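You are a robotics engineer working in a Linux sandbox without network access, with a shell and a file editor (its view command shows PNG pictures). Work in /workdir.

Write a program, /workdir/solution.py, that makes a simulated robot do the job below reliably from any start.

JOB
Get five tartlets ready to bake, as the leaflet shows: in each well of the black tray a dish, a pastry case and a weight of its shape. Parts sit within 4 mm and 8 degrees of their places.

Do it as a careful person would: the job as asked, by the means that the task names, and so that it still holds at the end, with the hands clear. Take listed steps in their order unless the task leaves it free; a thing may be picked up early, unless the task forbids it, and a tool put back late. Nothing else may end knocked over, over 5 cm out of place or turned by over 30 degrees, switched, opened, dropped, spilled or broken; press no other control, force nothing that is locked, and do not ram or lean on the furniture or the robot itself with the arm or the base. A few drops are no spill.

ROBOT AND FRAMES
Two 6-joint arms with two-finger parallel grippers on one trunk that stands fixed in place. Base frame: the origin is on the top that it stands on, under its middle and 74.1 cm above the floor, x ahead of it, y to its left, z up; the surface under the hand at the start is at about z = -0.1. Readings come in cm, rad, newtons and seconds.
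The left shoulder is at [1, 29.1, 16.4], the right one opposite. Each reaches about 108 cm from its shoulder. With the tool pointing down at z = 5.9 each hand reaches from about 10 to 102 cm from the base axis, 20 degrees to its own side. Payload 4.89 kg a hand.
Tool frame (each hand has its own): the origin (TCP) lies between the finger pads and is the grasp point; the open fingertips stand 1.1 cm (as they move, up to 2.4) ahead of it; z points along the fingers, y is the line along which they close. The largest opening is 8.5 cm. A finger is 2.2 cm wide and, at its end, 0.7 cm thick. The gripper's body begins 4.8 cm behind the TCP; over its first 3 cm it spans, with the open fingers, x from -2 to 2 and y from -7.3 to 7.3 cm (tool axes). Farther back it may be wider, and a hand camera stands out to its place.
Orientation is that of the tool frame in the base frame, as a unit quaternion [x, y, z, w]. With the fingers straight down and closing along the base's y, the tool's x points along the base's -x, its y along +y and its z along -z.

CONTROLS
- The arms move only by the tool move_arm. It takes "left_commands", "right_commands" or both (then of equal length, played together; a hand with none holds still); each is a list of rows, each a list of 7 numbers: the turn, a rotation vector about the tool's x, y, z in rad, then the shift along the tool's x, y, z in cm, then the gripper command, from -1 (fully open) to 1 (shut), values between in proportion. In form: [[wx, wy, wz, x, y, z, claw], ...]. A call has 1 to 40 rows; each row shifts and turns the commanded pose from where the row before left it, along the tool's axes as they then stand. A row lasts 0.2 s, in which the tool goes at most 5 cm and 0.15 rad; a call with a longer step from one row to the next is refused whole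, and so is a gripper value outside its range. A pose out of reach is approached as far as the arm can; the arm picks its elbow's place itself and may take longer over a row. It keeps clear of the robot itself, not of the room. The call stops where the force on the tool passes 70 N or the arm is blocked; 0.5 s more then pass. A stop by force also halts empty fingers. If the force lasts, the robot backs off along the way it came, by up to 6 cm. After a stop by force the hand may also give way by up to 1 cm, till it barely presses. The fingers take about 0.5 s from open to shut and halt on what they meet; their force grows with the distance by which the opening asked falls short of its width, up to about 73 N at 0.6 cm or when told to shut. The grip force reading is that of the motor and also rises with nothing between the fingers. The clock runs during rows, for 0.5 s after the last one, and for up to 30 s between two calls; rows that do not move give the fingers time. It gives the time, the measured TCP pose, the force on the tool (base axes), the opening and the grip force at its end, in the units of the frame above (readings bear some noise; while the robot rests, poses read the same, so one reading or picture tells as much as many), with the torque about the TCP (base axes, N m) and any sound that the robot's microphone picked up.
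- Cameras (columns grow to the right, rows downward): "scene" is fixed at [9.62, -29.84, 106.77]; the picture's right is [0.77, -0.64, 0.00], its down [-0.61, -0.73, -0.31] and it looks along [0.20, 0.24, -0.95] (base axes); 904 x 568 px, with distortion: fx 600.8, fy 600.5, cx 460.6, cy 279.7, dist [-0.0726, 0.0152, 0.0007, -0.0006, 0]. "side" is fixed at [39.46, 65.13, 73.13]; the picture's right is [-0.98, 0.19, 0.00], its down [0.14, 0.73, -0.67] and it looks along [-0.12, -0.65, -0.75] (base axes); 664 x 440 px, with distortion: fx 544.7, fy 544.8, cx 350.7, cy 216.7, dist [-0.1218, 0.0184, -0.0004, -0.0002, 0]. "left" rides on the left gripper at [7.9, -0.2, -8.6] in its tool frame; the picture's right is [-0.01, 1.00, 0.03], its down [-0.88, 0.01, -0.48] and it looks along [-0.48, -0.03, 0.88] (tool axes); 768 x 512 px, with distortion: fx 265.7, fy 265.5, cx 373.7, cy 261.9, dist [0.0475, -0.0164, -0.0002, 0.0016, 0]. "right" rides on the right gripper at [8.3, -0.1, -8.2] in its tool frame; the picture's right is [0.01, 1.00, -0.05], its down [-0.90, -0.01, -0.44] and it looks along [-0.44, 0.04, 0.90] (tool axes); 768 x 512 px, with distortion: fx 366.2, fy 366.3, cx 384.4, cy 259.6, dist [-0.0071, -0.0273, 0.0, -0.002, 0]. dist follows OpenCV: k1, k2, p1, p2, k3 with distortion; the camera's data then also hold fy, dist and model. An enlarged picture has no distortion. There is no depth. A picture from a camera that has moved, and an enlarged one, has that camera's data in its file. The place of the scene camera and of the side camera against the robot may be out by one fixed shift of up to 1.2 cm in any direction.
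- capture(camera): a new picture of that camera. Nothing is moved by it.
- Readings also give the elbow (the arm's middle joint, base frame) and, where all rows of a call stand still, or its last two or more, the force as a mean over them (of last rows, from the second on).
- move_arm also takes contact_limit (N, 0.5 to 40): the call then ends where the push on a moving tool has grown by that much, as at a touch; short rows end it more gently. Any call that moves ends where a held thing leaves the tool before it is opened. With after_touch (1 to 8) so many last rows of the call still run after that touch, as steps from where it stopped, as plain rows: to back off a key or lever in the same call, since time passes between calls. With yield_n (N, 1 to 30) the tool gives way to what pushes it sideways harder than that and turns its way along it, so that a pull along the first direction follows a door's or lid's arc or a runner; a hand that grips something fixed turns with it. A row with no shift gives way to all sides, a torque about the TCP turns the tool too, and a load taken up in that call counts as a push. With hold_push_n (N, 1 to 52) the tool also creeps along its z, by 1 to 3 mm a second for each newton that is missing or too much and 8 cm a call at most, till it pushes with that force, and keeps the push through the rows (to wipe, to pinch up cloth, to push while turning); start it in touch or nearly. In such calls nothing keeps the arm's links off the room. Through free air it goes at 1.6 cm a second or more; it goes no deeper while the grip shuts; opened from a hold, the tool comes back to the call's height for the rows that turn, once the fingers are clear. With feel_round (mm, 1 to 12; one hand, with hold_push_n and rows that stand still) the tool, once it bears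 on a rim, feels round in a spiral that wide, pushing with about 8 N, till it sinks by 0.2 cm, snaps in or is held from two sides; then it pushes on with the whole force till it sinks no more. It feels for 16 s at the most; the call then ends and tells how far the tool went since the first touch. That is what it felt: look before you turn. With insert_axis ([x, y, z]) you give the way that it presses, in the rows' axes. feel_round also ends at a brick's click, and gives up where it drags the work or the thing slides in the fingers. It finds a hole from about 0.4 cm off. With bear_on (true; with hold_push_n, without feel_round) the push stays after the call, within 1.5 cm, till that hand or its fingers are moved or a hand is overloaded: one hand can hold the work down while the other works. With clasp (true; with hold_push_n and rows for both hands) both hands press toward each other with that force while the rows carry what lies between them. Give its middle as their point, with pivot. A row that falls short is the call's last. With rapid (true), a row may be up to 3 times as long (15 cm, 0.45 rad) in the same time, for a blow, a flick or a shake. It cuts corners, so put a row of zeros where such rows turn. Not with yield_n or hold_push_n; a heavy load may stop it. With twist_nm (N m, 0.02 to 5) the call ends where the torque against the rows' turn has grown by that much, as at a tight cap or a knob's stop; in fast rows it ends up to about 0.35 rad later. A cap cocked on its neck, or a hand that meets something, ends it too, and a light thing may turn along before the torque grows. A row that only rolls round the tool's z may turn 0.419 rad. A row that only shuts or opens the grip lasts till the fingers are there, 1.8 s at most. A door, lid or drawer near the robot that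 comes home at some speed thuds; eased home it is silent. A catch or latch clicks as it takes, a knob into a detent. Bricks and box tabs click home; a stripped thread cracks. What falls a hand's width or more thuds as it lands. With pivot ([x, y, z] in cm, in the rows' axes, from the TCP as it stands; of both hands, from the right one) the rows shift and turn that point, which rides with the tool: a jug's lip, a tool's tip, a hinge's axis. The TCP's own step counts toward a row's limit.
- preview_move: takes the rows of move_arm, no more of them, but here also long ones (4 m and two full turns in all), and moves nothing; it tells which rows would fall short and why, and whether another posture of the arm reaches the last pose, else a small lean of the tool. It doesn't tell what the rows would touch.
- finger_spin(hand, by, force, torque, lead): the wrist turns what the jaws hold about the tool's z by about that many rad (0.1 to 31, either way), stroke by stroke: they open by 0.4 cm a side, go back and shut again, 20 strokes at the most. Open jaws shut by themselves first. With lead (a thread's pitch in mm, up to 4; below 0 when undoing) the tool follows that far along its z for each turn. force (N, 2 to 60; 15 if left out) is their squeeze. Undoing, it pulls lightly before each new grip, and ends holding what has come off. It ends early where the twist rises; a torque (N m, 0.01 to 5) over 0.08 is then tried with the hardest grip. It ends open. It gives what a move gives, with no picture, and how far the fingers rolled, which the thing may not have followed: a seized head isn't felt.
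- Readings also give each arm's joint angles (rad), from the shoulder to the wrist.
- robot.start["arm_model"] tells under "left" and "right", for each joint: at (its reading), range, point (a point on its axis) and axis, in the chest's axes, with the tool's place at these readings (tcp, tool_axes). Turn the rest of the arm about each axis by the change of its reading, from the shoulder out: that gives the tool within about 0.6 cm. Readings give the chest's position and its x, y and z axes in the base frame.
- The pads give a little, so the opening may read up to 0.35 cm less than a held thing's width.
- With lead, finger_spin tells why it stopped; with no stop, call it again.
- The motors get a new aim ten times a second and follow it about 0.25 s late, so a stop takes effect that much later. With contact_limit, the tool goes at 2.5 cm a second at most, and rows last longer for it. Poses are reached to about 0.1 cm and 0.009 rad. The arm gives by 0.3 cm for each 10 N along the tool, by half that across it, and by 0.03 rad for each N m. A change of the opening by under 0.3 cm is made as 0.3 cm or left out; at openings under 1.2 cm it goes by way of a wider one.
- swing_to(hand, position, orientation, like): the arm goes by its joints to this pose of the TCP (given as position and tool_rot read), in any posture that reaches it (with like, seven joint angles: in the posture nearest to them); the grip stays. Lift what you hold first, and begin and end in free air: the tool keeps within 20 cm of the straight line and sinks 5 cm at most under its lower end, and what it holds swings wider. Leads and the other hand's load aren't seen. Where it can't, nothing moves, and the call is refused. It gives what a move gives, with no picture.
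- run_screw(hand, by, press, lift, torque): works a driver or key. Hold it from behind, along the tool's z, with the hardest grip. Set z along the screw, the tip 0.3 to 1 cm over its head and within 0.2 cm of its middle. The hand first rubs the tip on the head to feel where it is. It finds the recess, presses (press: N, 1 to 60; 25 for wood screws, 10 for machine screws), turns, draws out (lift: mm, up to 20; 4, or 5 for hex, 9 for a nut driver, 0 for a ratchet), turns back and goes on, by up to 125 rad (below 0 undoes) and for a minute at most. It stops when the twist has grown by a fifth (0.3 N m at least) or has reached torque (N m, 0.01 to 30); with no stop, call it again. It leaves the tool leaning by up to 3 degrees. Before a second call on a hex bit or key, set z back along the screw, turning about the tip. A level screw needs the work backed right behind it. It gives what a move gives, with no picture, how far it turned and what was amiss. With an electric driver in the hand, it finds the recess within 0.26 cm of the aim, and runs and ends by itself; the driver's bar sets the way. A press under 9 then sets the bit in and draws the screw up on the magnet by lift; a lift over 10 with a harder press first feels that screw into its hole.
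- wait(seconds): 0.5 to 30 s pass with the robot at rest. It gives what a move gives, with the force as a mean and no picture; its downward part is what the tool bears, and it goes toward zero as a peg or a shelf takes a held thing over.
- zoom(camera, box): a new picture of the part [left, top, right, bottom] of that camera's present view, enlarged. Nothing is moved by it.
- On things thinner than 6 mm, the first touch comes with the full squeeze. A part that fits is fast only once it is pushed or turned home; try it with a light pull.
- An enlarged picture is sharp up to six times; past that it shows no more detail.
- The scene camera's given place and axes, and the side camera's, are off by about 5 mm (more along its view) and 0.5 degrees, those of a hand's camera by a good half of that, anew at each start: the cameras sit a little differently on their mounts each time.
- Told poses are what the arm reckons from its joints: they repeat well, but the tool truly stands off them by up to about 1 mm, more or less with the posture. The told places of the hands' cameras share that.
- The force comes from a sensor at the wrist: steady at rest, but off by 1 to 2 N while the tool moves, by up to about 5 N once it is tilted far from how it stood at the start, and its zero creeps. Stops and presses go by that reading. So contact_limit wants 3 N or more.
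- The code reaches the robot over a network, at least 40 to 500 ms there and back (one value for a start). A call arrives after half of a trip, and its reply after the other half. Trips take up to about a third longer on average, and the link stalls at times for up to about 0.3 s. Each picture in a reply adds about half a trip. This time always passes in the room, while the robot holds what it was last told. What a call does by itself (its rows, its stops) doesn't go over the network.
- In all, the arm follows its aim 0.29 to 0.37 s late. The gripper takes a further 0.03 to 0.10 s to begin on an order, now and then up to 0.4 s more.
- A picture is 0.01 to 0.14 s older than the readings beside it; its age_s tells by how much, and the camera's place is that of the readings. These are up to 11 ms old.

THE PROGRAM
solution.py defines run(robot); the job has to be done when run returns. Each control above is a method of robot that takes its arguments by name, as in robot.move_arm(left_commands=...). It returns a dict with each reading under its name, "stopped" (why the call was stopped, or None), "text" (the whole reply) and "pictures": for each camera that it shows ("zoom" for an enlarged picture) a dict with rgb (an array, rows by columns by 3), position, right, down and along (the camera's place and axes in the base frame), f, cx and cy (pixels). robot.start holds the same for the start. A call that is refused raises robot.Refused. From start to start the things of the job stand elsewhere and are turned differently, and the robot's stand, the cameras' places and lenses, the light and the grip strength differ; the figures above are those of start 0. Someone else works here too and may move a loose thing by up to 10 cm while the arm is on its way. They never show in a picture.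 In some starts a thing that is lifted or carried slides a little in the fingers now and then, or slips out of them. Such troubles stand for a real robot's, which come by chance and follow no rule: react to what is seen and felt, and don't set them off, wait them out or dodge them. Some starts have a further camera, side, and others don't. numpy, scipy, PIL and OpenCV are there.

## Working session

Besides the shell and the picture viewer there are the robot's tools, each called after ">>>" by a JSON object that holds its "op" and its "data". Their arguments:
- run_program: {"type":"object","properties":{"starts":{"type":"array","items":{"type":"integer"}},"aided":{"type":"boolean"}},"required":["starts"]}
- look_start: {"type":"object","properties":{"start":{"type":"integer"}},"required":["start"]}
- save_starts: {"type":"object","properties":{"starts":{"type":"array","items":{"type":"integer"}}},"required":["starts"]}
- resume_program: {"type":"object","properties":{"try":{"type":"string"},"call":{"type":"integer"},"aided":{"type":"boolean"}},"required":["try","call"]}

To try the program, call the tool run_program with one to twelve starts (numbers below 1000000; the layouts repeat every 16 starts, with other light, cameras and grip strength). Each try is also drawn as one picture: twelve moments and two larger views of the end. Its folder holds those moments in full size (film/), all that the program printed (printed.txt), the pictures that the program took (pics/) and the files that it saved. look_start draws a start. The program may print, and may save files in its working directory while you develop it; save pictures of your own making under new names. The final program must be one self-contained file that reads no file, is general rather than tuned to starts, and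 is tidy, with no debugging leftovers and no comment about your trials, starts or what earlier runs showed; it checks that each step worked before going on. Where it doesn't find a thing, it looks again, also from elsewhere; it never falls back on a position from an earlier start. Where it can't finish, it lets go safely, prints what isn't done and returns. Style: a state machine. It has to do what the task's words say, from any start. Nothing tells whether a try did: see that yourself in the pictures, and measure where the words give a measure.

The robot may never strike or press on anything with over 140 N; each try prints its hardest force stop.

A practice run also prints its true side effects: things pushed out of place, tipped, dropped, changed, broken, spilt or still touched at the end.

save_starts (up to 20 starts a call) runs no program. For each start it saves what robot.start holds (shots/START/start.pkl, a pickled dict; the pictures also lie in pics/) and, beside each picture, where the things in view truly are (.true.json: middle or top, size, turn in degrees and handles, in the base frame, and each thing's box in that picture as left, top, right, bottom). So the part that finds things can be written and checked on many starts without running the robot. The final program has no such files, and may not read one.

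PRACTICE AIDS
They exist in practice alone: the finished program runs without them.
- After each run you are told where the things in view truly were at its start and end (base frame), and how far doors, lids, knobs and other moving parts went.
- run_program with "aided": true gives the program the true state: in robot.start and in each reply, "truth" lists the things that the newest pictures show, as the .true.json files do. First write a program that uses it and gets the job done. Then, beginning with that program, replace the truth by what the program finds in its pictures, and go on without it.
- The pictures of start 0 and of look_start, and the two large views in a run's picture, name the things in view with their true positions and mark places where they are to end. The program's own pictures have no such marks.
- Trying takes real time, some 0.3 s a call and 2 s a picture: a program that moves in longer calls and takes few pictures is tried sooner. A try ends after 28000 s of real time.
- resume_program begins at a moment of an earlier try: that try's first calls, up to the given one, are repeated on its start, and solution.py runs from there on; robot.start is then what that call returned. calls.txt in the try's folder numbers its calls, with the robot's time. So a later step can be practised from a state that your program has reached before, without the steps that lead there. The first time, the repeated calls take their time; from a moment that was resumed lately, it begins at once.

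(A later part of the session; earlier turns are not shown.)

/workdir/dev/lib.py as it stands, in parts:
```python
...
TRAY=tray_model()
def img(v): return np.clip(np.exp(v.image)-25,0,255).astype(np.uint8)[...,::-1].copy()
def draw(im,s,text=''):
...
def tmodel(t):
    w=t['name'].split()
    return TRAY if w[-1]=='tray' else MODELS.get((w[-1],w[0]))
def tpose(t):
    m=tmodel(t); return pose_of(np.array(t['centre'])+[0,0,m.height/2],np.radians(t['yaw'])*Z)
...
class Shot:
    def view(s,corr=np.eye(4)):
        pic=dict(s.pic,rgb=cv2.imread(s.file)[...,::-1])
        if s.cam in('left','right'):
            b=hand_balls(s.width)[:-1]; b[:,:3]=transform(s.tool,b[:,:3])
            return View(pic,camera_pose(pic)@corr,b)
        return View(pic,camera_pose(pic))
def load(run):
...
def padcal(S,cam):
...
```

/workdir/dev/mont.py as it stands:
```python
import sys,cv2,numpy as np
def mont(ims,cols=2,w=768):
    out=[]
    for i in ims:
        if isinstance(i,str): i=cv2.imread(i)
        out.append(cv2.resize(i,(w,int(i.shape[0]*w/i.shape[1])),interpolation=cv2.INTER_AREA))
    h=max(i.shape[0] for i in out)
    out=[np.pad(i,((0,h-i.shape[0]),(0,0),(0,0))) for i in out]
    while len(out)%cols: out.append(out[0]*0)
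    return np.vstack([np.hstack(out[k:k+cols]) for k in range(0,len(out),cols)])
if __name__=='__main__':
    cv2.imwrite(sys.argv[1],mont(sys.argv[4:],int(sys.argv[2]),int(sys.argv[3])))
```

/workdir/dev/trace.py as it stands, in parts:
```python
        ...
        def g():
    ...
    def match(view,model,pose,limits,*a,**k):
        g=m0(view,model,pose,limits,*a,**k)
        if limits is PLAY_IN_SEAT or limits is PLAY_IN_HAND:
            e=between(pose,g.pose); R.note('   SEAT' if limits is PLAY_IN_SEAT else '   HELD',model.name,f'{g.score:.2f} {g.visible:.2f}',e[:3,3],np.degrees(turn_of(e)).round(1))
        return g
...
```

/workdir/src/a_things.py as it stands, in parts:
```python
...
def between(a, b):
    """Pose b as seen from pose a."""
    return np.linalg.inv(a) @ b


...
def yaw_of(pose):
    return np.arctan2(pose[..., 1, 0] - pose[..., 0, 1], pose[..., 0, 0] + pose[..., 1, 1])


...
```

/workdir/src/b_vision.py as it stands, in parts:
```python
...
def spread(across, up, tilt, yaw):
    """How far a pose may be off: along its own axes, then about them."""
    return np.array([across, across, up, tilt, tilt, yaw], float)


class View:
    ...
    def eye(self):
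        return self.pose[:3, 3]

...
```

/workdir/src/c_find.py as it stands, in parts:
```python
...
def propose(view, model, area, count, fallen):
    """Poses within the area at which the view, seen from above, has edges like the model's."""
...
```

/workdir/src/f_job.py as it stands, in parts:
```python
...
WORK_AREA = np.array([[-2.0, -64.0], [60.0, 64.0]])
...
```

```bash
cd /workdir && cat dev/trace.py dev/rec.py dev/hook4.py dev/lib.py dev/j.py dev/sh.py dev/f2.py; ls runs/021_start92 runs/021_start92/pics | head -60
```

```text
def run(robot):
    np.set_printoptions(precision=2,suppress=True,linewidth=200)
    R=_Rec(robot); J=Job(R)
    def wrapf(n):
        f=getattr(J,n)
        def g():
            R.tag=n; i0=len(R.log); r=f()
            p=J.plan.part if J.plan else None
            ex=dict(part=p and (p.model.layer,p.model.shape),pose=p and p.pose,scale=p and p.scale,in_hand=J.in_hand,hold=J.plan and J.plan.hold,well=J.well,tray=J.bench.tray and J.bench.tray.pose,filled=[len(s) for s in J.bench.stacks])
            for l in R.log[i0:]: l['extra']=ex
            msg=''
            if n=='choose' and r is State.APPROACH: msg=f'{J.arm.name} {p.model.name} {p.pose[:3,3]} tilt {np.degrees(np.arccos(min(p.pose[2,2],1))):.0f} cost {J.plan.cost:.2f} lean {tilt_of(J.plan.hold):.2f} open {J.plan.opening:.1f}'
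            if n=='approach': msg=f'{p.pose[:3,3]} tilt {np.degrees(np.arccos(min(p.pose[2,2],1))):.0f} scale {p.scale:.3f} {np.array([s.score for s in p.sightings])}'
            if n=='grasp': msg=f'w {J.arm.width} F {J.arm.grip_force}'
            if n=='carry' and J.in_hand is not None:
                e=J.plan.hold@J.in_hand; msg=f'well {J.well} inhand {e[:3,3]} {np.degrees(turn_of(e))} F {J.arm.grip_force} tray {J.bench.tray.pose[:3,3]} {np.degrees(yaw_of(J.bench.tray.pose)):.1f} {J.bench.tray.scale:.3f} {np.array([(s.score,s.visible) for s in J.bench.tray.sightings[-1:]])}'
            if n=='check':
                pass
            R.note(n,'->',r.name,msg)
            return r
        setattr(J,n,g)
    for s in State:
        if s is not State.DONE: wrapf(s.name.lower())
    mc=Arm.measure_camera
    def mc2(a):
        t=R.tag; R.tag='pads'; mc(a); R.tag=t
    Arm.measure_camera=mc2
    global match
    m0=match
    def match(view,model,pose,limits,*a,**k):
        g=m0(view,model,pose,limits,*a,**k)
        if limits is PLAY_IN_SEAT or limits is PLAY_IN_HAND:
            e=between(pose,g.pose); R.note('   SEAT' if limits is PLAY_IN_SEAT else '   HELD',model.name,f'{g.score:.2f} {g.visible:.2f}',e[:3,3],np.degrees(turn_of(e)).round(1))
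        return g
    sb=J.setback
    def sb2(what,*a,**k): R.note('SETBACK',what); return sb(what,*a,**k)
    J.setback=sb2
    if '_hook' in globals(): _hook(R,J)
    try: J.run()
    finally: R.save(); Arm.measure_camera=mc; match=m0

# ---- development only: recording wrapper
import pickle as _pk, time as _tm
class _Rec:
    def __init__(s,robot):
        s._r=robot; s.start=robot.start; s.Refused=robot.Refused; s.log=[]; s.truth=robot.start.get('truth'); s.t=0
        s.log.append(dict(call='start',kw={},reply={k:v for k,v in robot.start.items() if k!='pictures'},pics={c:{k:(v.shape if k=='rgb' else v) for k,v in p.items()} for c,p in robot.start['pictures'].items()}))
        s.tag=''; s.notes=open('notes.txt','w')
    def note(s,*a): print(f'[{len(s.log)-1} t={s.t:.0f}]',*a,file=s.notes,flush=True)
    def __getattr__(s,n):
        f=getattr(s._r,n)
        def call(**kw):
            r=f(**kw); s.t=r.get('t',s.t)
            if r.get('pictures') and r.get('truth') is not None: s.truth=r['truth']
            s.log.append(dict(call=n,kw=kw,tag=s.tag,reply={k:v for k,v in r.items() if k!='pictures'},pics={c:{k:v for k,v in p.items() if k!='rgb'} for c,p in r.get('pictures',{}).items()}))
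            if r.get('stopped'): s.note('STOP',r['stopped'][:110])
            if n=='preview_move' and 'fall short' in r['text']: s.note('PREVIEW',r['text'][:170])
            for k in r:
                if 'sound' in k or 'heard' in k or 'microph' in k: s.note('SOUND',k,r[k])
            return r
        return call
    def save(s): _pk.dump(s.log,open('log.pkl','wb'))
# practice: open the fingers part-way through some carries
def _hook(R,J):
    rng=np.random.default_rng(int(abs(R.start['left_position'][0])*100)+SEED); carry=J.carry; n=[0]; drops=set(rng.choice(5,1))|set(5+rng.choice(5,1))|set(10+rng.choice(5,2,False))
    def c2():
        k=len(J.bench.seated)
        if k in drops:
            drops.discard(k); a=J.arm; f0=a.follow
            def follow(path,*x,**kw):
                del a.follow
                d=apart(path,path[-1]); i=int(np.argmax(d<=rng.uniform(0,14))); f0(path[:max(i,1)+1],*x,**kw); R.note('DROP',J.plan.part.model.name,a.pose[:3,3]); a.set_opening(a.opening+1.6); return False
            a.follow=follow
        return carry()
    J.carry=c2; sv=J.survey
    def s2():
        r=sv(); R.note('   TILTED',[(t['name'],t['centre'],t['tilt']) for t in R.truth if t['tilt']>30],'missing',J.bench.missing); return r
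    J.survey=s2
SEED=0
import glob,sys,pickle,time
for f in sorted(glob.glob('/workdir/src/[a-y]_*.py')): exec(compile(open(f).read(),f,'exec'))
from mont import mont
np.set_printoptions(precision=2,suppress=True,linewidth=200)
TRAY=tray_model()
def img(v): return np.clip(np.exp(v.image)-25,0,255).astype(np.uint8)[...,::-1].copy()
def draw(im,s,text=''):
    v=s.view
    if s.edges is not None:
        for p,w,t in zip(v.project(transform(s.pose,s.edges['point'])),s.weights,s.edges['trust']):
            cv2.circle(im,tuple((p*16).round().astype(int)),20,(0,255,0) if w/t>0.35 else (0,0,255),-1,cv2.LINE_AA,4)
    if text:
        p=v.project(s.pose[:3,3]).astype(int)
        cv2.putText(im,text,(int(p[0])-25,int(p[1])),0,0.45,(0,0,0),3); cv2.putText(im,text,(int(p[0])-25,int(p[1])),0,0.45,(0,255,255),1)
    return im
def tmodel(t):
    w=t['name'].split()
    return TRAY if w[-1]=='tray' else MODELS.get((w[-1],w[0]))
def tpose(t):
    m=tmodel(t); return pose_of(np.array(t['centre'])+[0,0,m.height/2],np.radians(t['yaw'])*Z)
def toolpose(r,n): return pose_of(r[n+'_position'],Rotation.from_quat(r[n+'_tool_rot']).as_rotvec())
class Shot:
    def view(s,corr=np.eye(4)):
        pic=dict(s.pic,rgb=cv2.imread(s.file)[...,::-1])
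        if s.cam in('left','right'):
            b=hand_balls(s.width)[:-1]; b[:,:3]=transform(s.tool,b[:,:3])
            return View(pic,camera_pose(pic)@corr,b)
        return View(pic,camera_pose(pic))
def load(run):
    d=glob.glob('/workdir/runs/*'+run)[0] if not run.startswith('/') else run
    L=pickle.load(open(d+'/log.pkl','rb')); files=sorted(glob.glob(d+'/pics/*_zoom.png'),key=lambda f:int(f.split('/')[-1].split('_')[0]))
    out=[]; last=L[0]['reply']
    for i,l in enumerate(L):
        if 'left_position' in l['reply']: last=l['reply']
        if l['call']=='zoom' and len(out)<len(files):
            s=Shot(); s.i=i; s.file=files[len(out)]; s.pic=l['pics']['zoom']; s.cam=l['kw']['camera']; s.tag=l['tag']; s.truth=l['reply'].get('truth'); s.extra=l.get('extra')
            if s.cam in('left','right'): s.tool=toolpose(last,s.cam); s.width=last[s.cam+'_width']
            out.append(s)
    return L,out
def padcal(S,cam):
    M=[]
    for s in S:
        if s.cam==cam and s.tag in('pads','measure_camera'):
            v=s.view(); v.blockers=NO_BALLS; P=s.tool@PAD_FRAME
            g=match(v,PADS,P,spread(0.35,0.35,0.004,0.004),1.2,guesses=300)
            C=between(v.pose,P@between(g.pose,v.pose)); M.append(np.r_[C[:3,3],turn_of(C),v.cast+warmth(g)])
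    m=np.median(M,0); return pose_of(m[:3],m[3:6]),m[6],np.ptp(M,axis=0)

def crop(g,text='',size=400,dots=True):
    v=g.view; c=v.project(transform(g.pose,g.model.edges['centre'][:1]))[0]; h=(np.max(g.model.half)+1.5)*v.focal/((g.pose[:3,3]-v.eye)@v.pose[:3,2]); k=size/2/h
    M=np.array([[k,0,size/2-k*c[0]],[0,k,size/2-k*c[1]]]); im=cv2.warpAffine(img(v),M,(size,size),flags=cv2.INTER_CUBIC)
    if g.edges is not None and dots:
        for p,w,t in zip(v.project(transform(g.pose,g.edges['point']))*k+M[:,2],g.weights,g.edges['trust']):
            cv2.circle(im,tuple((p*16).round().astype(int)),24,(0,255,0) if w/t>0.35 else (0,0,255),-1,cv2.LINE_AA,4)
    cv2.putText(im,text,(4,22),0,0.7,(0,0,0),4); cv2.putText(im,text,(4,22),0,0.7,(0,255,255),2)
    return im
# j.py pattern : judge by the last truth in an aided log + list setbacks
from lib import *
import os
for d in sorted(glob.glob('/workdir/runs/'+sys.argv[1])):
    L=pickle.load(open(d+'/log.pkl','rb')); T=[l['reply']['truth'] for l in L if l['pics'] and l['reply'].get('truth')]
    o=''
    if T:
      T=T[-1]; tr=[t for t in T if tmodel(t) is TRAY]
      if tr:
        tr=tr[0]; P=pose_of(tr['centre'],np.radians(tr['yaw'])*Z); W=transform(P,np.array([[x,y,0] for _,x,y in WELLS])); E=[]
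        for t in T:
            m=tmodel(t)
            if m and m is not TRAY:
                e=np.array(t['centre'])-W-[0,0,dict(dish=.83,case=1.43,weight=2.45)[m.layer]]; k=norm(e).argmin()
                E.append((norm(e[k])+9*(WELLS[k][0]!=m.shape),t['tilt'],abs(wrap(t['yaw']-tr['yaw'],90))*(m.shape=='square')))
        o=f'n {len(E)} max {np.max(E,0)}'
    print(d.split('/')[-1],o)
    for x in open(d+'/notes.txt'):
        if 'SETBACK' in x or ('STOP' in x and 'as was asked' not in x) or 'SOUND' in x: print('    ',x.strip()[:110])
# sh.py run cols width call call ... : montage of the pictures taken at those calls
from lib import *
L,S=load(sys.argv[1]); ims=[]
for i in map(int,sys.argv[4:]):
    s=min(S,key=lambda s:abs(s.i-i)); im=cv2.imread(s.file); cv2.putText(im,f'{s.i} {s.tag}',(4,30),0,1,(0,255,255),2); ims.append(im)
cv2.imwrite('a.png',mont(ims,int(sys.argv[2]),int(sys.argv[3])))
# offline: stock-taking + righting plan on recorded survey views
from lib import *
class FR:
    def __init__(s,L):
        s.start=dict(L[0]['reply'],pictures={c:dict(p,rgb=np.zeros(p['rgb'])) for c,p in L[0]['pics'].items()})
for run,calls,filled in (('013_start73',(104,107,110,123,126,129),0),('012_start55',(270,273,276,284,287,290),2)):
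    L,S=load(run); cal={c:padcal(S,c) for c in('left','right')}; J=Job(FR(L)); B=J.bench; V=[]
    for s in S:
        if s.i in calls: v=s.view(cal[s.cam][0]); v.cast=cal[s.cam][1]; V.append((v,np.clip(v.eye[:2]+[[-31,-32],[24,32]],*WORK_AREA)))
    B.take_stock(sum((detect(v,TRAY,a) for v,a in V),[]),.2,True)
    B.stacks=[[Thing(MODELS[l,s],B.seat(i,l)) for l in LAYERS[:filled]] for i,(s,_,_) in enumerate(WELLS)]
    for f in (False,True):
        B.take_stock([g for v,a in V for m in filter(B.lacking,MODELS.values()) for ff in {False,f} for g in detect(v,m,a,ff)],.5,True); print(run,B.missing)
    B.vacant=[tpose(t)[:3,3]-tmodel(t).height*Z for t in L[0]['reply']['truth'] if 'dish' in t['name'] and t['tilt']==0]
    B.loose=[p for p in B.loose if p.model.layer=='weight']
    for p in B.loose:
        if not stands(p.pose):
            for a in (J.arm,J.arm.other):
                t0=time.time(); g=min((best_grasp(B,a,p,h) for h in holds_for(p,False)),key=lambda g:g.cost); w=g.way[-1]
                print(a.name,p.pose[:3,3],p.pose[:3,2],'cost',round(g.cost,2),'tool z',w[:3,2],'y',w[:3,1],'rel',np.degrees(np.arccos(-g.hold[2,2])).round(),'head',B.headroom(w,hand_balls(1.5)).round(2),g.opening,f'{time.time()-t0:.1f}s')
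                ih=np.linalg.inv(g.hold); P=parkings(B,g,ih); print('   ',len(P),[(q[:3,3],np.degrees([tilt_of(q),tilt_of(q@ih)]).round()) for q in P[:2]],f'{time.time()-t0:.1f}s')
runs/021_start92:
calls.txt
film
film.png
log.pkl
notes.txt
pics
printed.txt
solution.py

runs/021_start92/pics:
000_left.json
000_left.png
000_right.json
000_right.png
000_scene.json
000_scene.png
000_side.json
000_side.png
001_zoom.json
001_zoom.png
003_zoom.json
003_zoom.png
004_zoom.json
004_zoom.png
007_zoom.json
007_zoom.png
012_zoom.json
012_zoom.png
013_zoom.json
013_zoom.png
016_zoom.json
016_zoom.png
020_zoom.json
020_zoom.png
029_zoom.json
029_zoom.png
030_zoom.json
030_zoom.png
034_zoom.json
034_zoom.png
037_zoom.json
037_zoom.png
041_zoom.json
041_zoom.png
044_zoom.json
044_zoom.png
048_zoom.json
048_zoom.png
052_zoom.json
052_zoom.png
055_zoom.json
055_zoom.png
064_zoom.json
064_zoom.png
067_zoom.json
067_zoom.png
071_zoom.json
071_zoom.png
074_zoom.json
```

```bash
cd /workdir && head -c 5000 runs/021_start92/notes.txt; echo; echo ------; head -c 7000 runs/021_start88/notes.txt
```

```text
[7 t=9] prepare -> SURVEY 
[65 t=88] SETBACK some things are nowhere to be seen
[65 t=88] survey -> CHOOSE 
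[65 t=88]    TILTED [] missing 1
[65 t=88] choose -> SURVEY 
[118 t=143] SETBACK some things are nowhere to be seen
[118 t=143] survey -> CHOOSE 
[118 t=143]    TILTED [] missing 1
[118 t=143] choose -> SURVEY 
[174 t=200] SETBACK some things are nowhere to be seen
[174 t=200] survey -> CHOOSE 
[174 t=200]    TILTED [] missing 1
[174 t=200] choose -> SURVEY 
[230 t=256] SETBACK some things are nowhere to be seen
[230 t=256] survey -> CHOOSE 
[230 t=256]    TILTED [] missing 1
[230 t=256] choose -> SURVEY 
[286 t=312] SETBACK some things are nowhere to be seen
[286 t=312] survey -> FINISH 
[286 t=312]    TILTED [] missing 1
[288 t=315] finish -> DONE 

------
[7 t=12] prepare -> SURVEY 
[65 t=109] survey -> CHOOSE 
[65 t=109]    TILTED [] missing 0
[72 t=129] SETBACK the round dish needs another grasp
[72 t=129] choose -> CHOOSE 
[75 t=137] SETBACK the square dish needs another grasp
[75 t=137] choose -> CHOOSE 
[77 t=142] choose -> APPROACH right square dish [ 30.13 -22.5    2.93] tilt 0 cost 0.79 lean 0.00 open 7.2
[80 t=145] approach -> GRASP [ 30.27 -22.6    2.85] tilt 0 scale 0.997 [0.65 0.71 0.73 0.74 0.72]
[83 t=152] grasp -> CARRY w 5.47 F 18.6
[86 t=157]    HELD square dish 0.60 0.93 [0.1  0.03 0.06] [ 0.8 -0.1 -1.9]
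[86 t=157] carry -> PLACE well 3 inhand [0.1  0.03 0.06] [ 0.81 -0.13 -1.92] F 17.2 tray [27.77  8.27  2.09] -95.2 1.000 [[0.44 0.59]]
[90 t=167] place -> CHECK 
[91 t=167]    SEAT square dish 0.40 1.00 [ 0.52  0.07 -0.03] [-0.2  0.4 -3.6]
[91 t=167] SETBACK the square dish has to be found again: it doesn't sit right
[91 t=167] check -> SURVEY 
[108 t=199] survey -> CHOOSE 
[108 t=199]    TILTED [] missing 0
[115 t=219] choose -> APPROACH right round dish [22.14 38.68  3.13] tilt 0 cost 0.55 lean 0.00 open 7.6
[118 t=221] approach -> GRASP [22.12 38.73  2.83] tilt 0 scale 1.004 [0.78 0.81 0.79 0.77]
[121 t=229] grasp -> CARRY w 5.83 F 18.2
[124 t=234]    HELD round dish 0.69 1.00 [ 0.14  0.   -0.1 ] [-0.   0.6 -0. ]
[124 t=234] carry -> PLACE well 2 inhand [ 0.14  0.   -0.1 ] [-0.04  0.57 -0.  ] F 17.9 tray [27.72  8.09  2.11] -95.4 1.000 [[0.47 0.69]]
[128 t=244] place -> CHECK 
[129 t=244]    SEAT round dish 0.37 1.00 [ 0.2  -0.34 -0.03] [ 0.6  0.2 -0. ]
[129 t=244] SETBACK the round dish has to be found again: it doesn't sit right
[129 t=244] check -> SURVEY 
[139 t=258] survey -> CHOOSE 
[139 t=258]    TILTED [] missing 0
[142 t=266] choose -> APPROACH right round dish [ 20.74 -15.85   3.04] tilt 0 cost 0.72 lean 0.00 open 7.6
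[145 t=268] approach -> GRASP [ 20.78 -15.93   2.92] tilt 0 scale 1.005 [0.74 0.78 0.8  0.68 0.69]
[148 t=276] grasp -> CARRY w 5.83 F 18.5
[151 t=280]    HELD round dish 0.64 1.00 [ 0.21 -0.   -0.16] [ 0.1  0.7 -0. ]
[151 t=280] carry -> PLACE well 1 inhand [ 0.21 -0.   -0.16] [ 0.1   0.65 -0.  ] F 18.1 tray [27.93  8.47  2.36] -95.5 1.000 [[0.48 0.65]]
[155 t=290] place -> CHECK 
[156 t=290]    SEAT round dish 0.40 1.00 [ 0.62 -0.21 -0.06] [ 0.3 -1.1 -0. ]
[156 t=290] SETBACK the round dish has to be found again: it doesn't sit right
[156 t=290] check -> SURVEY 
[166 t=305] survey -> CHOOSE 
[166 t=305]    TILTED [] missing 0
[169 t=323] choose -> APPROACH right round dish [31.82  7.71  2.74] tilt 7 cost 0.04 lean 0.00 open 7.6
[170 t=323]    SEAT round dish 0.42 1.00 [ 0.8   0.12 -0.11] [ 1.5 -1.3 -0. ]
[172 t=326]    SEAT round dish 0.22 1.00 [ 0.43 -0.03 -0.03] [ 0.3 -0.5  0. ]
[172 t=326] approach -> GRASP [32.03  7.63  2.62] tilt 8 scale 1.000 [0.7  0.78 0.78 0.8 ]
[175 t=334] grasp -> SET_ASIDE w 5.79 F 16.6
[180 t=349] SETBACK the round dish has to be found again: it was set down
[180 t=349] set_aside -> SURVEY 
[187 t=358] survey -> CHOOSE 
[187 t=358]    TILTED [] missing 0
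[190 t=365] choose -> APPROACH right round dish [ 20.93 -15.95   3.2 ] tilt 0 cost 0.72 lean 0.00 open 7.6
[193 t=368] approach -> GRASP [ 20.93 -15.95   2.91] tilt 0 scale 1.004 [0.75 0.81 0.67 0.68]
[196 t=376] grasp -> CARRY w 5.76 F 17.6
[199 t=379]    HELD round dish 0.63 1.00 [ 0.22 -0.   -0.15] [ 0.2  0.4 -0. ]
[199 t=379] carry -> PLACE well 1 inhand [ 0.22 -0.   -0.15] [ 0.25  0.44 -0.  ] F 17.7 tray [27.95  8.48  2.38] -95.5 1.000 [[0.5  0.67]]
[203 t=389] place -> CHECK 
[204 t=389]    SEAT round dish 0.15 1.00 [ 0.05 -0.    0.  ] [ 0.3 -0.   0. ]
[204 t=389] SETBACK the round dish has to be found again: it doesn't sit right
[204 t=389] check -> SURVEY 
[214 t=404] survey -> CHOOSE 
[214 t=404]    TILTED [] missing 0
[214 t=404] SETBACK no dish is known that can be reached
[214 t=404] choose -> SURVEY 
[239 t=513] survey -> CHOOSE 
[239 t=513]    TILTED [] missing 0
[239 t=513] SETBACK no dish is known that can be reached
[239 t=513] choose -> SURVEY 
[267 t=624] survey -> CHOOSE 
[267 t=624]    TILTED [] missing 0
[267 t=624] SETBACK no dish is known that can be reached
[267 t=624] choose -> SURVEY 
[292 t=728] survey -> CHOOSE 
[292 t=728]    TILTED [] missing 0
[292 t=728] SETBACK no dish is known that can be reached
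[292 t=728] choose -> FINISH 
[294 t=749] finish -> DONE 
```

```bash
cd /workdir/dev && export OMP_NUM_THREADS=1 OPENBLAS_NUM_THREADS=1 && cat > t0.py <<'E'
# tray detection on survey views of runs
from lib import *
ims=[]
for run in sys.argv[1:]:
    L,S=load(run); cal={c:padcal(S,c) for c in('left','right')}
    T=[t for t in L[0]['reply']['truth'] if tmodel(t) is TRAY][0]; P=tpose(T); print(run,P[:3,3],T['yaw'],T['size'])
    for s in S:
        if s.tag=='survey' and s.i<66:
            v=s.view(cal[s.cam][0]); v.cast=cal[s.cam][1]; a=np.clip(v.eye[:2]+[[-31,-32],[24,32]],*WORK_AREA)
            g0=match(v,TRAY,P,spread(.3,.3,.005,.02),.5)
            G=[match(v,TRAY,p,spread(0.6, 1.0, 0.005, 0.05),0.9) for p in propose(v,TRAY,a,2,False)]
            print(s.i,s.cam,f'true {g0.score:.2f} {g0.visible:.2f}',between(P,g0.pose)[:3,3],[(round(g.score,2),round(g.visible,2),between(P,g.pose)[:3,3],np.degrees(yaw_of(between(P,g.pose))).round()) for g in G])
            if g0.visible>.9: ims.append(draw(img(v),g0,f'{g0.score:.2f}'))
cv2.imwrite('a.png',mont(ims[:2]+ims[-2:],2,1500))
E
python3 t0.py 021_start92 021_start88
```

```text
021_start92 [27.5   8.1   0.45] -96.0 [26.0, 16.0, 1.1]
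11 left true 0.53 0.37 [-0.15  0.08 -0.06] [(np.float64(0.17), np.float64(0.95), array([-10.47,   8.19,   0.21]), np.float64(94.0)), (np.float64(0.14), np.float64(0.79), array([-8.15,  6.77, -0.82]), np.float64(84.0))]
14 left true 0.58 1.00 [ 0.    0.13 -0.03] [(np.float64(0.58), np.float64(1.0), array([ 0.  ,  0.13, -0.04]), np.float64(-0.0)), (np.float64(0.38), np.float64(0.97), array([ 3.66, -0.06,  1.08]), np.float64(180.0))]
17 left true 0.56 1.00 [ 0.02  0.1  -0.05] [(np.float64(0.56), np.float64(1.0), array([ 0.02,  0.1 , -0.05]), np.float64(-0.0)), (np.float64(0.29), np.float64(1.0), array([4.34, 0.05, 1.05]), np.float64(180.0))]
25 right true 0.00 0.00 [-0. -0.  0.] [(np.float64(0.3), np.float64(1.0), array([35.38, -1.  ,  0.9 ]), np.float64(-89.0)), (np.float64(0.23), np.float64(0.86), array([52.4 , -3.82,  2.49]), np.float64(91.0))]
28 right true 0.38 0.47 [ 0.16 -0.07 -0.05] [(np.float64(0.1), np.float64(0.85), array([ 9.  , -0.47, -0.04]), np.float64(-2.0)), (np.float64(0.24), np.float64(1.0), array([14.63, -1.75,  0.4 ]), np.float64(-90.0))]
31 right true 0.43 1.00 [ 0.06 -0.14 -0.01] [(np.float64(0.23), np.float64(1.0), array([ 0.04, -0.56, -0.06]), np.float64(-1.0)), (np.float64(0.23), np.float64(1.0), array([ 4.66, -0.86,  0.41]), np.float64(179.0))]
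34 right true 0.46 0.96 [ 0.18 -0.09 -0.13] [(np.float64(0.45), np.float64(0.96), array([ 0.19, -0.09, -0.12]), np.float64(-1.0)), (np.float64(0.24), np.float64(0.93), array([-3.5 , -0.31,  1.29]), np.float64(179.0))]
37 right true 0.41 0.80 [ 0.15  0.01 -0.03] [(np.float64(0.25), np.float64(0.8), array([0.58, 0.08, 0.38]), np.float64(-2.0)), (np.float64(0.15), np.float64(1.0), array([16.09, 21.  ,  0.22]), np.float64(-89.0))]
40 right true 0.60 0.24 [ 0.28  0.01 -0.17] [(np.float64(0.25), np.float64(0.89), array([13.8 , -1.87,  0.39]), np.float64(-90.0)), (np.float64(0.17), np.float64(1.0), array([ 48.25, -14.24,   0.35]), np.float64(6.0))]
43 right true 0.00 0.00 [-0. -0.  0.] [(np.float64(0.1), np.float64(0.89), array([19.33, 21.22,  0.02]), np.float64(120.0)), (np.float64(0.07), np.float64(0.84), array([16.9 , 22.12, -0.65]), np.float64(132.0))]
46 right true 0.00 0.00 [-0. -0.  0.] [(np.float64(0.19), np.float64(0.83), array([35.49, -1.34,  0.15]), np.float64(-90.0)), (np.float64(0.21), np.float64(1.0), array([52.29,  0.85,  0.94]), np.float64(-90.0))]
53 left true 0.56 0.99 [ 0.02  0.1  -0.03] [(np.float64(0.56), np.float64(0.99), array([ 0.02,  0.1 , -0.03]), np.float64(-0.0)), (np.float64(0.29), np.float64(0.99), array([ 4.18, -0.27,  1.21]), np.float64(180.0))]
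56 left true 0.53 1.00 [-0.01  0.23 -0.04] [(np.float64(0.53), np.float64(1.0), array([-0.01,  0.24, -0.03]), np.float64(-0.0)), (np.float64(0.33), np.float64(1.0), array([ 3.85, -0.03,  0.97]), np.float64(179.0))]
59 left true 0.56 0.74 [-0.11  0.09 -0.15] [(np.float64(0.41), np.float64(0.74), array([-0.85, -0.29,  1.15]), np.float64(-0.0)), (np.float64(0.28), np.float64(0.96), array([-5.54, -0.29,  1.27]), np.float64(180.0))]
62 left true 0.17 0.56 [-0.19 -0.25 -0.03] [(np.float64(0.17), np.float64(0.97), array([-9.86,  0.46,  1.26]), np.float64(-2.0)), (np.float64(0.32), np.float64(0.56), array([-0.96,  0.09,  1.11]), np.float64(-2.0))]
65 left true 0.00 0.00 [-0. -0.  0.] [(np.float64(0.2), np.float64(1.0), array([-33.74,  -1.81,  -0.05]), np.float64(-84.0)), (np.float64(0.1), np.float64(1.0), array([-22.11,  -1.29,  -0.39]), np.float64(80.0))]
021_start88 [27.8   8.    0.95] -96.0 [26.0, 16.0, 1.1]
11 left true 0.54 0.37 [-0.09 -0.17  0.04] [(np.float64(0.29), np.float64(0.95), array([-13.48,   4.52,   0.82]), np.float64(-90.0)), (np.float64(0.38), np.float64(1.0), array([-21.47,  -4.16,   0.8 ]), np.float64(-90.0))]
14 left true 0.58 1.00 [-0.02 -0.13  0.07] [(np.float64(0.61), np.float64(1.0), array([-0.76, -0.27,  1.05]), np.float64(0.0)), (np.float64(0.35), np.float64(1.0), array([-4.57, -0.27,  1.09]), np.float64(-180.0))]
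17 left true 0.58 1.00 [-0.01 -0.09 -0.03] [(np.float64(0.58), np.float64(1.0), array([-0.01, -0.08, -0.03]), np.float64(-0.0)), (np.float64(0.24), np.float64(1.0), array([ 0.01,  8.39, -0.04]), np.float64(180.0))]
25 right true 0.00 0.00 [-0.  0.  0.] [(np.float64(0.43), np.float64(1.0), array([31.87, -1.83, -0.32]), np.float64(176.0)), (np.float64(0.21), np.float64(1.0), array([32.31,  0.67, -0.02]), np.float64(175.0))]
28 right true 0.55 0.50 [ 0.09 -0.46  0.18] [(np.float64(0.3), np.float64(1.0), array([47.39,  1.73, -0.52]), np.float64(1.0)), (np.float64(0.43), np.float64(0.81), array([ 8.41, -0.65, -0.37]), np.float64(1.0))]
31 right true 0.54 1.00 [-0.04 -0.18  0.13] [(np.float64(0.54), np.float64(1.0), array([-0.12, -0.58, -0.02]), np.float64(0.0)), (np.float64(0.39), np.float64(1.0), array([-4.66, -0.74, -0.28]), np.float64(-180.0))]
34 right true 0.57 0.94 [ 0.   -0.22  0.07] [(np.float64(0.57), np.float64(0.94), array([ 0.  , -0.22,  0.07]), np.float64(-0.0)), (np.float64(0.25), np.float64(0.77), array([-0.  ,  8.23,  0.  ]), np.float64(180.0))]
37 right true 0.59 0.84 [ 0.12 -0.16  0.36] [(np.float64(0.59), np.float64(0.85), array([ 0.16, -0.12,  0.43]), np.float64(0.0)), (np.float64(0.13), np.float64(0.78), array([10.13, 27.35, -0.6 ]), np.float64(177.0))]
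40 right true 0.60 0.20 [ 0.06 -0.16  0.08] [(np.float64(0.28), np.float64(1.0), array([32.01, -1.73, -0.24]), np.float64(176.0)), (np.float64(0.26), np.float64(1.0), array([52.53, -3.28, -0.47]), np.float64(91.0))]
43 right true 0.00 0.00 [-0.  0.  0.] [(np.float64(0.1), np.float64(1.0), array([45.19,  0.91, -0.42]), np.float64(6.0)), (np.float64(0.24), np.float64(1.0), array([32.16,  0.18, -0.12]), np.float64(176.0))]
46 right true 0.00 0.00 [-0.  0.  0.] [(np.float64(0.1), np.float64(1.0), array([48.79,  1.56, -0.05]), np.float64(-174.0)), (np.float64(0.32), np.float64(1.0), array([53.33,  5.92, -0.76]), np.float64(91.0))]
53 left true 0.59 0.98 [-0.01 -0.11 -0.04] [(np.float64(0.59), np.float64(0.98), array([-0.01, -0.11, -0.04]), np.float64(-0.0)), (np.float64(0.37), np.float64(0.96), array([-4.31, -0.46,  1.27]), np.float64(-180.0))]
56 left true 0.58 1.00 [-0.01 -0.29  0.06] [(np.float64(0.58), np.float64(1.0), array([-0.01, -0.3 ,  0.04]), np.float64(0.0)), (np.float64(0.35), np.float64(1.0), array([ 5.68, -0.04,  0.41]), np.float64(-179.0))]
59 left true 0.55 0.72 [-0.03 -0.12 -0.02] [(np.float64(0.55), np.float64(0.72), array([-0.03, -0.12, -0.02]), np.float64(-0.0)), (np.float64(0.43), np.float64(0.88), array([-4.4 , -0.56,  1.36]), np.float64(-180.0))]
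62 left true 0.54 0.54 [-0.18 -0.37  0.09] [(np.float64(0.54), np.float64(0.54), array([-0.2 , -0.36,  0.12]), np.float64(0.0)), (np.float64(0.43), np.float64(0.92), array([-9.53, -0.05,  0.77]), np.float64(0.0))]
65 left true 0.00 0.00 [-0.  0.  0.] [(np.float64(0.34), np.float64(1.0), array([-26.26,   0.97,   0.33]), np.float64(0.0)), (np.float64(0.37), np.float64(1.0), array([-25.5 ,  -5.33,  -0.5 ]), np.float64(0.0))]
```

```bash
cd /workdir && grep -n "tray_model\|tray_as_filled\|lru_cache" -r src_v2 src; grep -n "def survey" -A32 src_v2/f_job.py; grep -c . runs/021_start87/notes.txt; grep -v "SEAT\|HELD\|approach ->\|place ->\|check -> CH\|grasp -> CARRY\|carry -> PLACE" runs/021_start87/notes.txt | cut -c1-170
```

```text
src_v2/a_things.py:163:def tray_model(filled=()):
src_v2/e_plan.py:82:    def tray_as_filled(self):
src_v2/e_plan.py:83:        return tray_model([well for well, stack in enumerate(self.stacks) if stack])
src_v2/e_plan.py:91:        former_pose, self.tray.model = self.tray.pose, self.tray_as_filled()
src_v2/f_job.py:76:        models += [] if bench.tray_known else [bench.tray_as_filled()]
src/c_find.py:23:@lru_cache(maxsize=None)
src/a_things.py:10:from functools import cached_property, lru_cache
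src/a_things.py:223:def tray_model(filled=()):
src/e_plan.py:95:    def tray_as_filled(self):
src/e_plan.py:96:        return tray_model([well for well, stack in enumerate(self.stacks) if stack])
src/e_plan.py:104:        former_pose, self.tray.model = self.tray.pose, self.tray_as_filled()
src/f_job.py:261:        sightings = [] if bench.tray_known else detect(view, bench.tray_as_filled(), area)
72:    def survey(self):
73-        """Looks down from one place after another, till the tray and all parts are accounted for."""
74-        bench, sightings = self.bench, []
75-        models = [model for model in MODELS.values() if bench.lacking(model)]
76-        models += [] if bench.tray_known else [bench.tray_as_filled()]
77-        for places in SURVEY_ROUNDS:
78-            for arm in (self.arm, self.arm.other) if self.in_hand is None else (self.arm,):
79-                for ahead, outward in places:
80-                    pose = tool_pose((ahead, -outward * arm.inward, SURVEY_HEIGHT), 0.0, CAMERA_DOWN)
81-                    if self.work_with(arm) and self.travel(pose[None]):
82-                        sightings += self.look_down(models)
83-                        if bench.take_stock(sightings, 0.5):
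84-                            return State.CHOOSE
85-            if bench.take_stock(sightings, 0.22):
86-                return State.CHOOSE
87-        return self.setback("some things are nowhere to be seen", State.SURVEY, weight=10)
88-
89-    def choose(self):
90-        """Picks the next part of the present layer, and the arm and the grasp for it."""
91-        bench = self.bench
92-        if self.in_hand is not None:
93-            return State.CARRY
94-        if bench.layer not in self.begun:
95-            return State.INSPECT
96-        if bench.layer is None:
97-            return State.FINISH
98-        parts = [part for part in bench.loose if part.model.layer == bench.layer]
99-        for part in sorted(parts, key=lambda part: (len(part.failed_grasps) // 4, self.arm.inward * part.middle[1])):
100-            grasp = min((best_grasp(bench, arm, part) for arm in (self.arm, self.arm.other)),
101-                        key=lambda grasp: grasp.cost + 0.4 * (grasp.arm is not self.arm))
102-            if np.isfinite(grasp.cost):
103-                break
104-        else:
193
[7 t=9] prepare -> SURVEY 
[65 t=87] survey -> CHOOSE 
[65 t=87]    TILTED [] missing 0
[68 t=94] SETBACK the square dish needs another grasp
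[68 t=94] choose -> CHOOSE 
[71 t=99] choose -> APPROACH left square dish [31.48 41.46  2.08] tilt 0 cost 0.48 lean 0.20 open 7.2
[92 t=134] choose -> APPROACH right square dish [25.92 31.62  2.14] tilt 0 cost 0.05 lean 0.00 open 7.2
[103 t=151] STOP stopped in row 11 (right hand): the force on the tool changed by as much as was asked; the commanded pose now 
[113 t=171] choose -> APPROACH left round dish [ 21.69 -38.97   2.27] tilt 0 cost 0.21 lean 0.00 open 7.6
[130 t=197] choose -> APPROACH left round dish [37.39 29.    2.16] tilt 0 cost 0.00 lean 0.00 open 7.6
[138 t=208] DROP round dish [31.72 10.78  9.03]
[141 t=211] SETBACK the round dish has to be found again: it slipped out of the fingers
[141 t=211] carry -> SURVEY 
[151 t=222] survey -> CHOOSE 
[151 t=222]    TILTED [] missing 0
[158 t=237] choose -> APPROACH right round dish [19.69 22.64  1.66] tilt 15 cost 0.16 lean 0.00 open 7.7
[169 t=254] STOP stopped in row 11 (right hand): the force on the tool changed by as much as was asked; the commanded pose now 
[175 t=261] choose -> APPROACH right round dish [31.38  9.96  1.72] tilt 0 cost 0.00 lean 0.00 open 7.6
[176 t=261] choose -> INSPECT 
[180 t=265] inspect -> CHOOSE 
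[183 t=270] choose -> APPROACH right square case [ 34.14 -38.71   2.83] tilt 0 cost 0.04 lean 0.00 open 6.7
[195 t=288] STOP stopped in row 11 (right hand): the force on the tool changed by as much as was asked; the commanded pose now 
[201 t=296] choose -> APPROACH right round case [ 32.33 -26.76   2.47] tilt 0 cost 0.00 lean 0.00 open 7.2
[223 t=330] SETBACK the round case needs another grasp
[223 t=330] choose -> CHOOSE 
[225 t=335] choose -> APPROACH left round case [19.33 43.05  2.91] tilt 0 cost 1.52 lean 0.55 open 7.1
[243 t=361] choose -> APPROACH left square case [ 21.59 -14.17   2.02] tilt 16 cost 0.18 lean 0.00 open 6.7
[252 t=372] DROP square case [22.59 -3.45 10.39]
[255 t=375] SETBACK the square case has to be found again: it slipped out of the fingers
[255 t=375] carry -> SURVEY 
[265 t=388] survey -> CHOOSE 
[265 t=388]    TILTED [] missing 0
[268 t=396] choose -> APPROACH left round case [ 14.12 -22.35   1.6 ] tilt 0 cost 0.04 lean 0.00 open 7.2
[274 t=403] STOP stopped in row 1 (left hand): the held thing left the tool; the commanded pose is now the measured one
[285 t=417] SETBACK no case is known that can be reached
[285 t=417] choose -> SURVEY 
[309 t=465] survey -> CHOOSE 
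[309 t=465]    TILTED [] missing 0
[312 t=480] choose -> APPROACH right square case [23.41 -3.48  3.97] tilt 19 cost 0.79 lean 0.00 open 6.7
[327 t=499] choose -> INSPECT 
[331 t=502] inspect -> CHOOSE 
[334 t=508] choose -> APPROACH right round weight [ 44.09 -14.29   3.74] tilt 0 cost 0.00 lean 0.00 open 3.2
[342 t=518] DROP round weight [33.42 -8.73 11.91]
[345 t=521] SETBACK the round weight has to be found again: it slipped out of the fingers
[345 t=521] carry -> SURVEY 
[355 t=532] survey -> CHOOSE 
[355 t=532]    TILTED [] missing 0
[358 t=536] choose -> APPROACH right square weight [41.15 -9.59  3.78] tilt 0 cost 0.04 lean 0.00 open 3.2
[369 t=553] STOP stopped in row 11 (right hand): the force on the tool changed by as much as was asked; the commanded pose now 
[375 t=560] choose -> APPROACH right round weight [33.34 -8.85  6.35] tilt 0 cost 0.00 lean 0.00 open 3.2
[383 t=570] DROP round weight [33.29 -8.68 13.94]
[386 t=572] SETBACK the round weight has to be found again: it slipped out of the fingers
[386 t=572] carry -> SURVEY 
[396 t=583] survey -> CHOOSE 
[396 t=583]    TILTED [] missing 0
[399 t=590] choose -> APPROACH right round weight [33.4  -8.86  6.45] tilt 0 cost 0.00 lean 0.00 open 3.2
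[410 t=605] STOP stopped in row 11 (right hand): the force on the tool changed by as much as was asked; the commanded pose now 
[416 t=612] choose -> APPROACH right round weight [43.72 -0.95  3.47] tilt 0 cost 0.00 lean 0.00 open 3.2
[433 t=635] choose -> APPROACH right square weight [39.54  4.77  3.58] tilt 0 cost 0.05 lean 0.00 open 3.2
[450 t=659] choose -> APPROACH right round weight [41.09 11.34  3.68] tilt 0 cost 0.00 lean 0.00 open 3.2
[464 t=677] choose -> INSPECT 
[468 t=682] inspect -> CHOOSE 
[468 t=682] choose -> FINISH 
[470 t=684] finish -> DONE 
```

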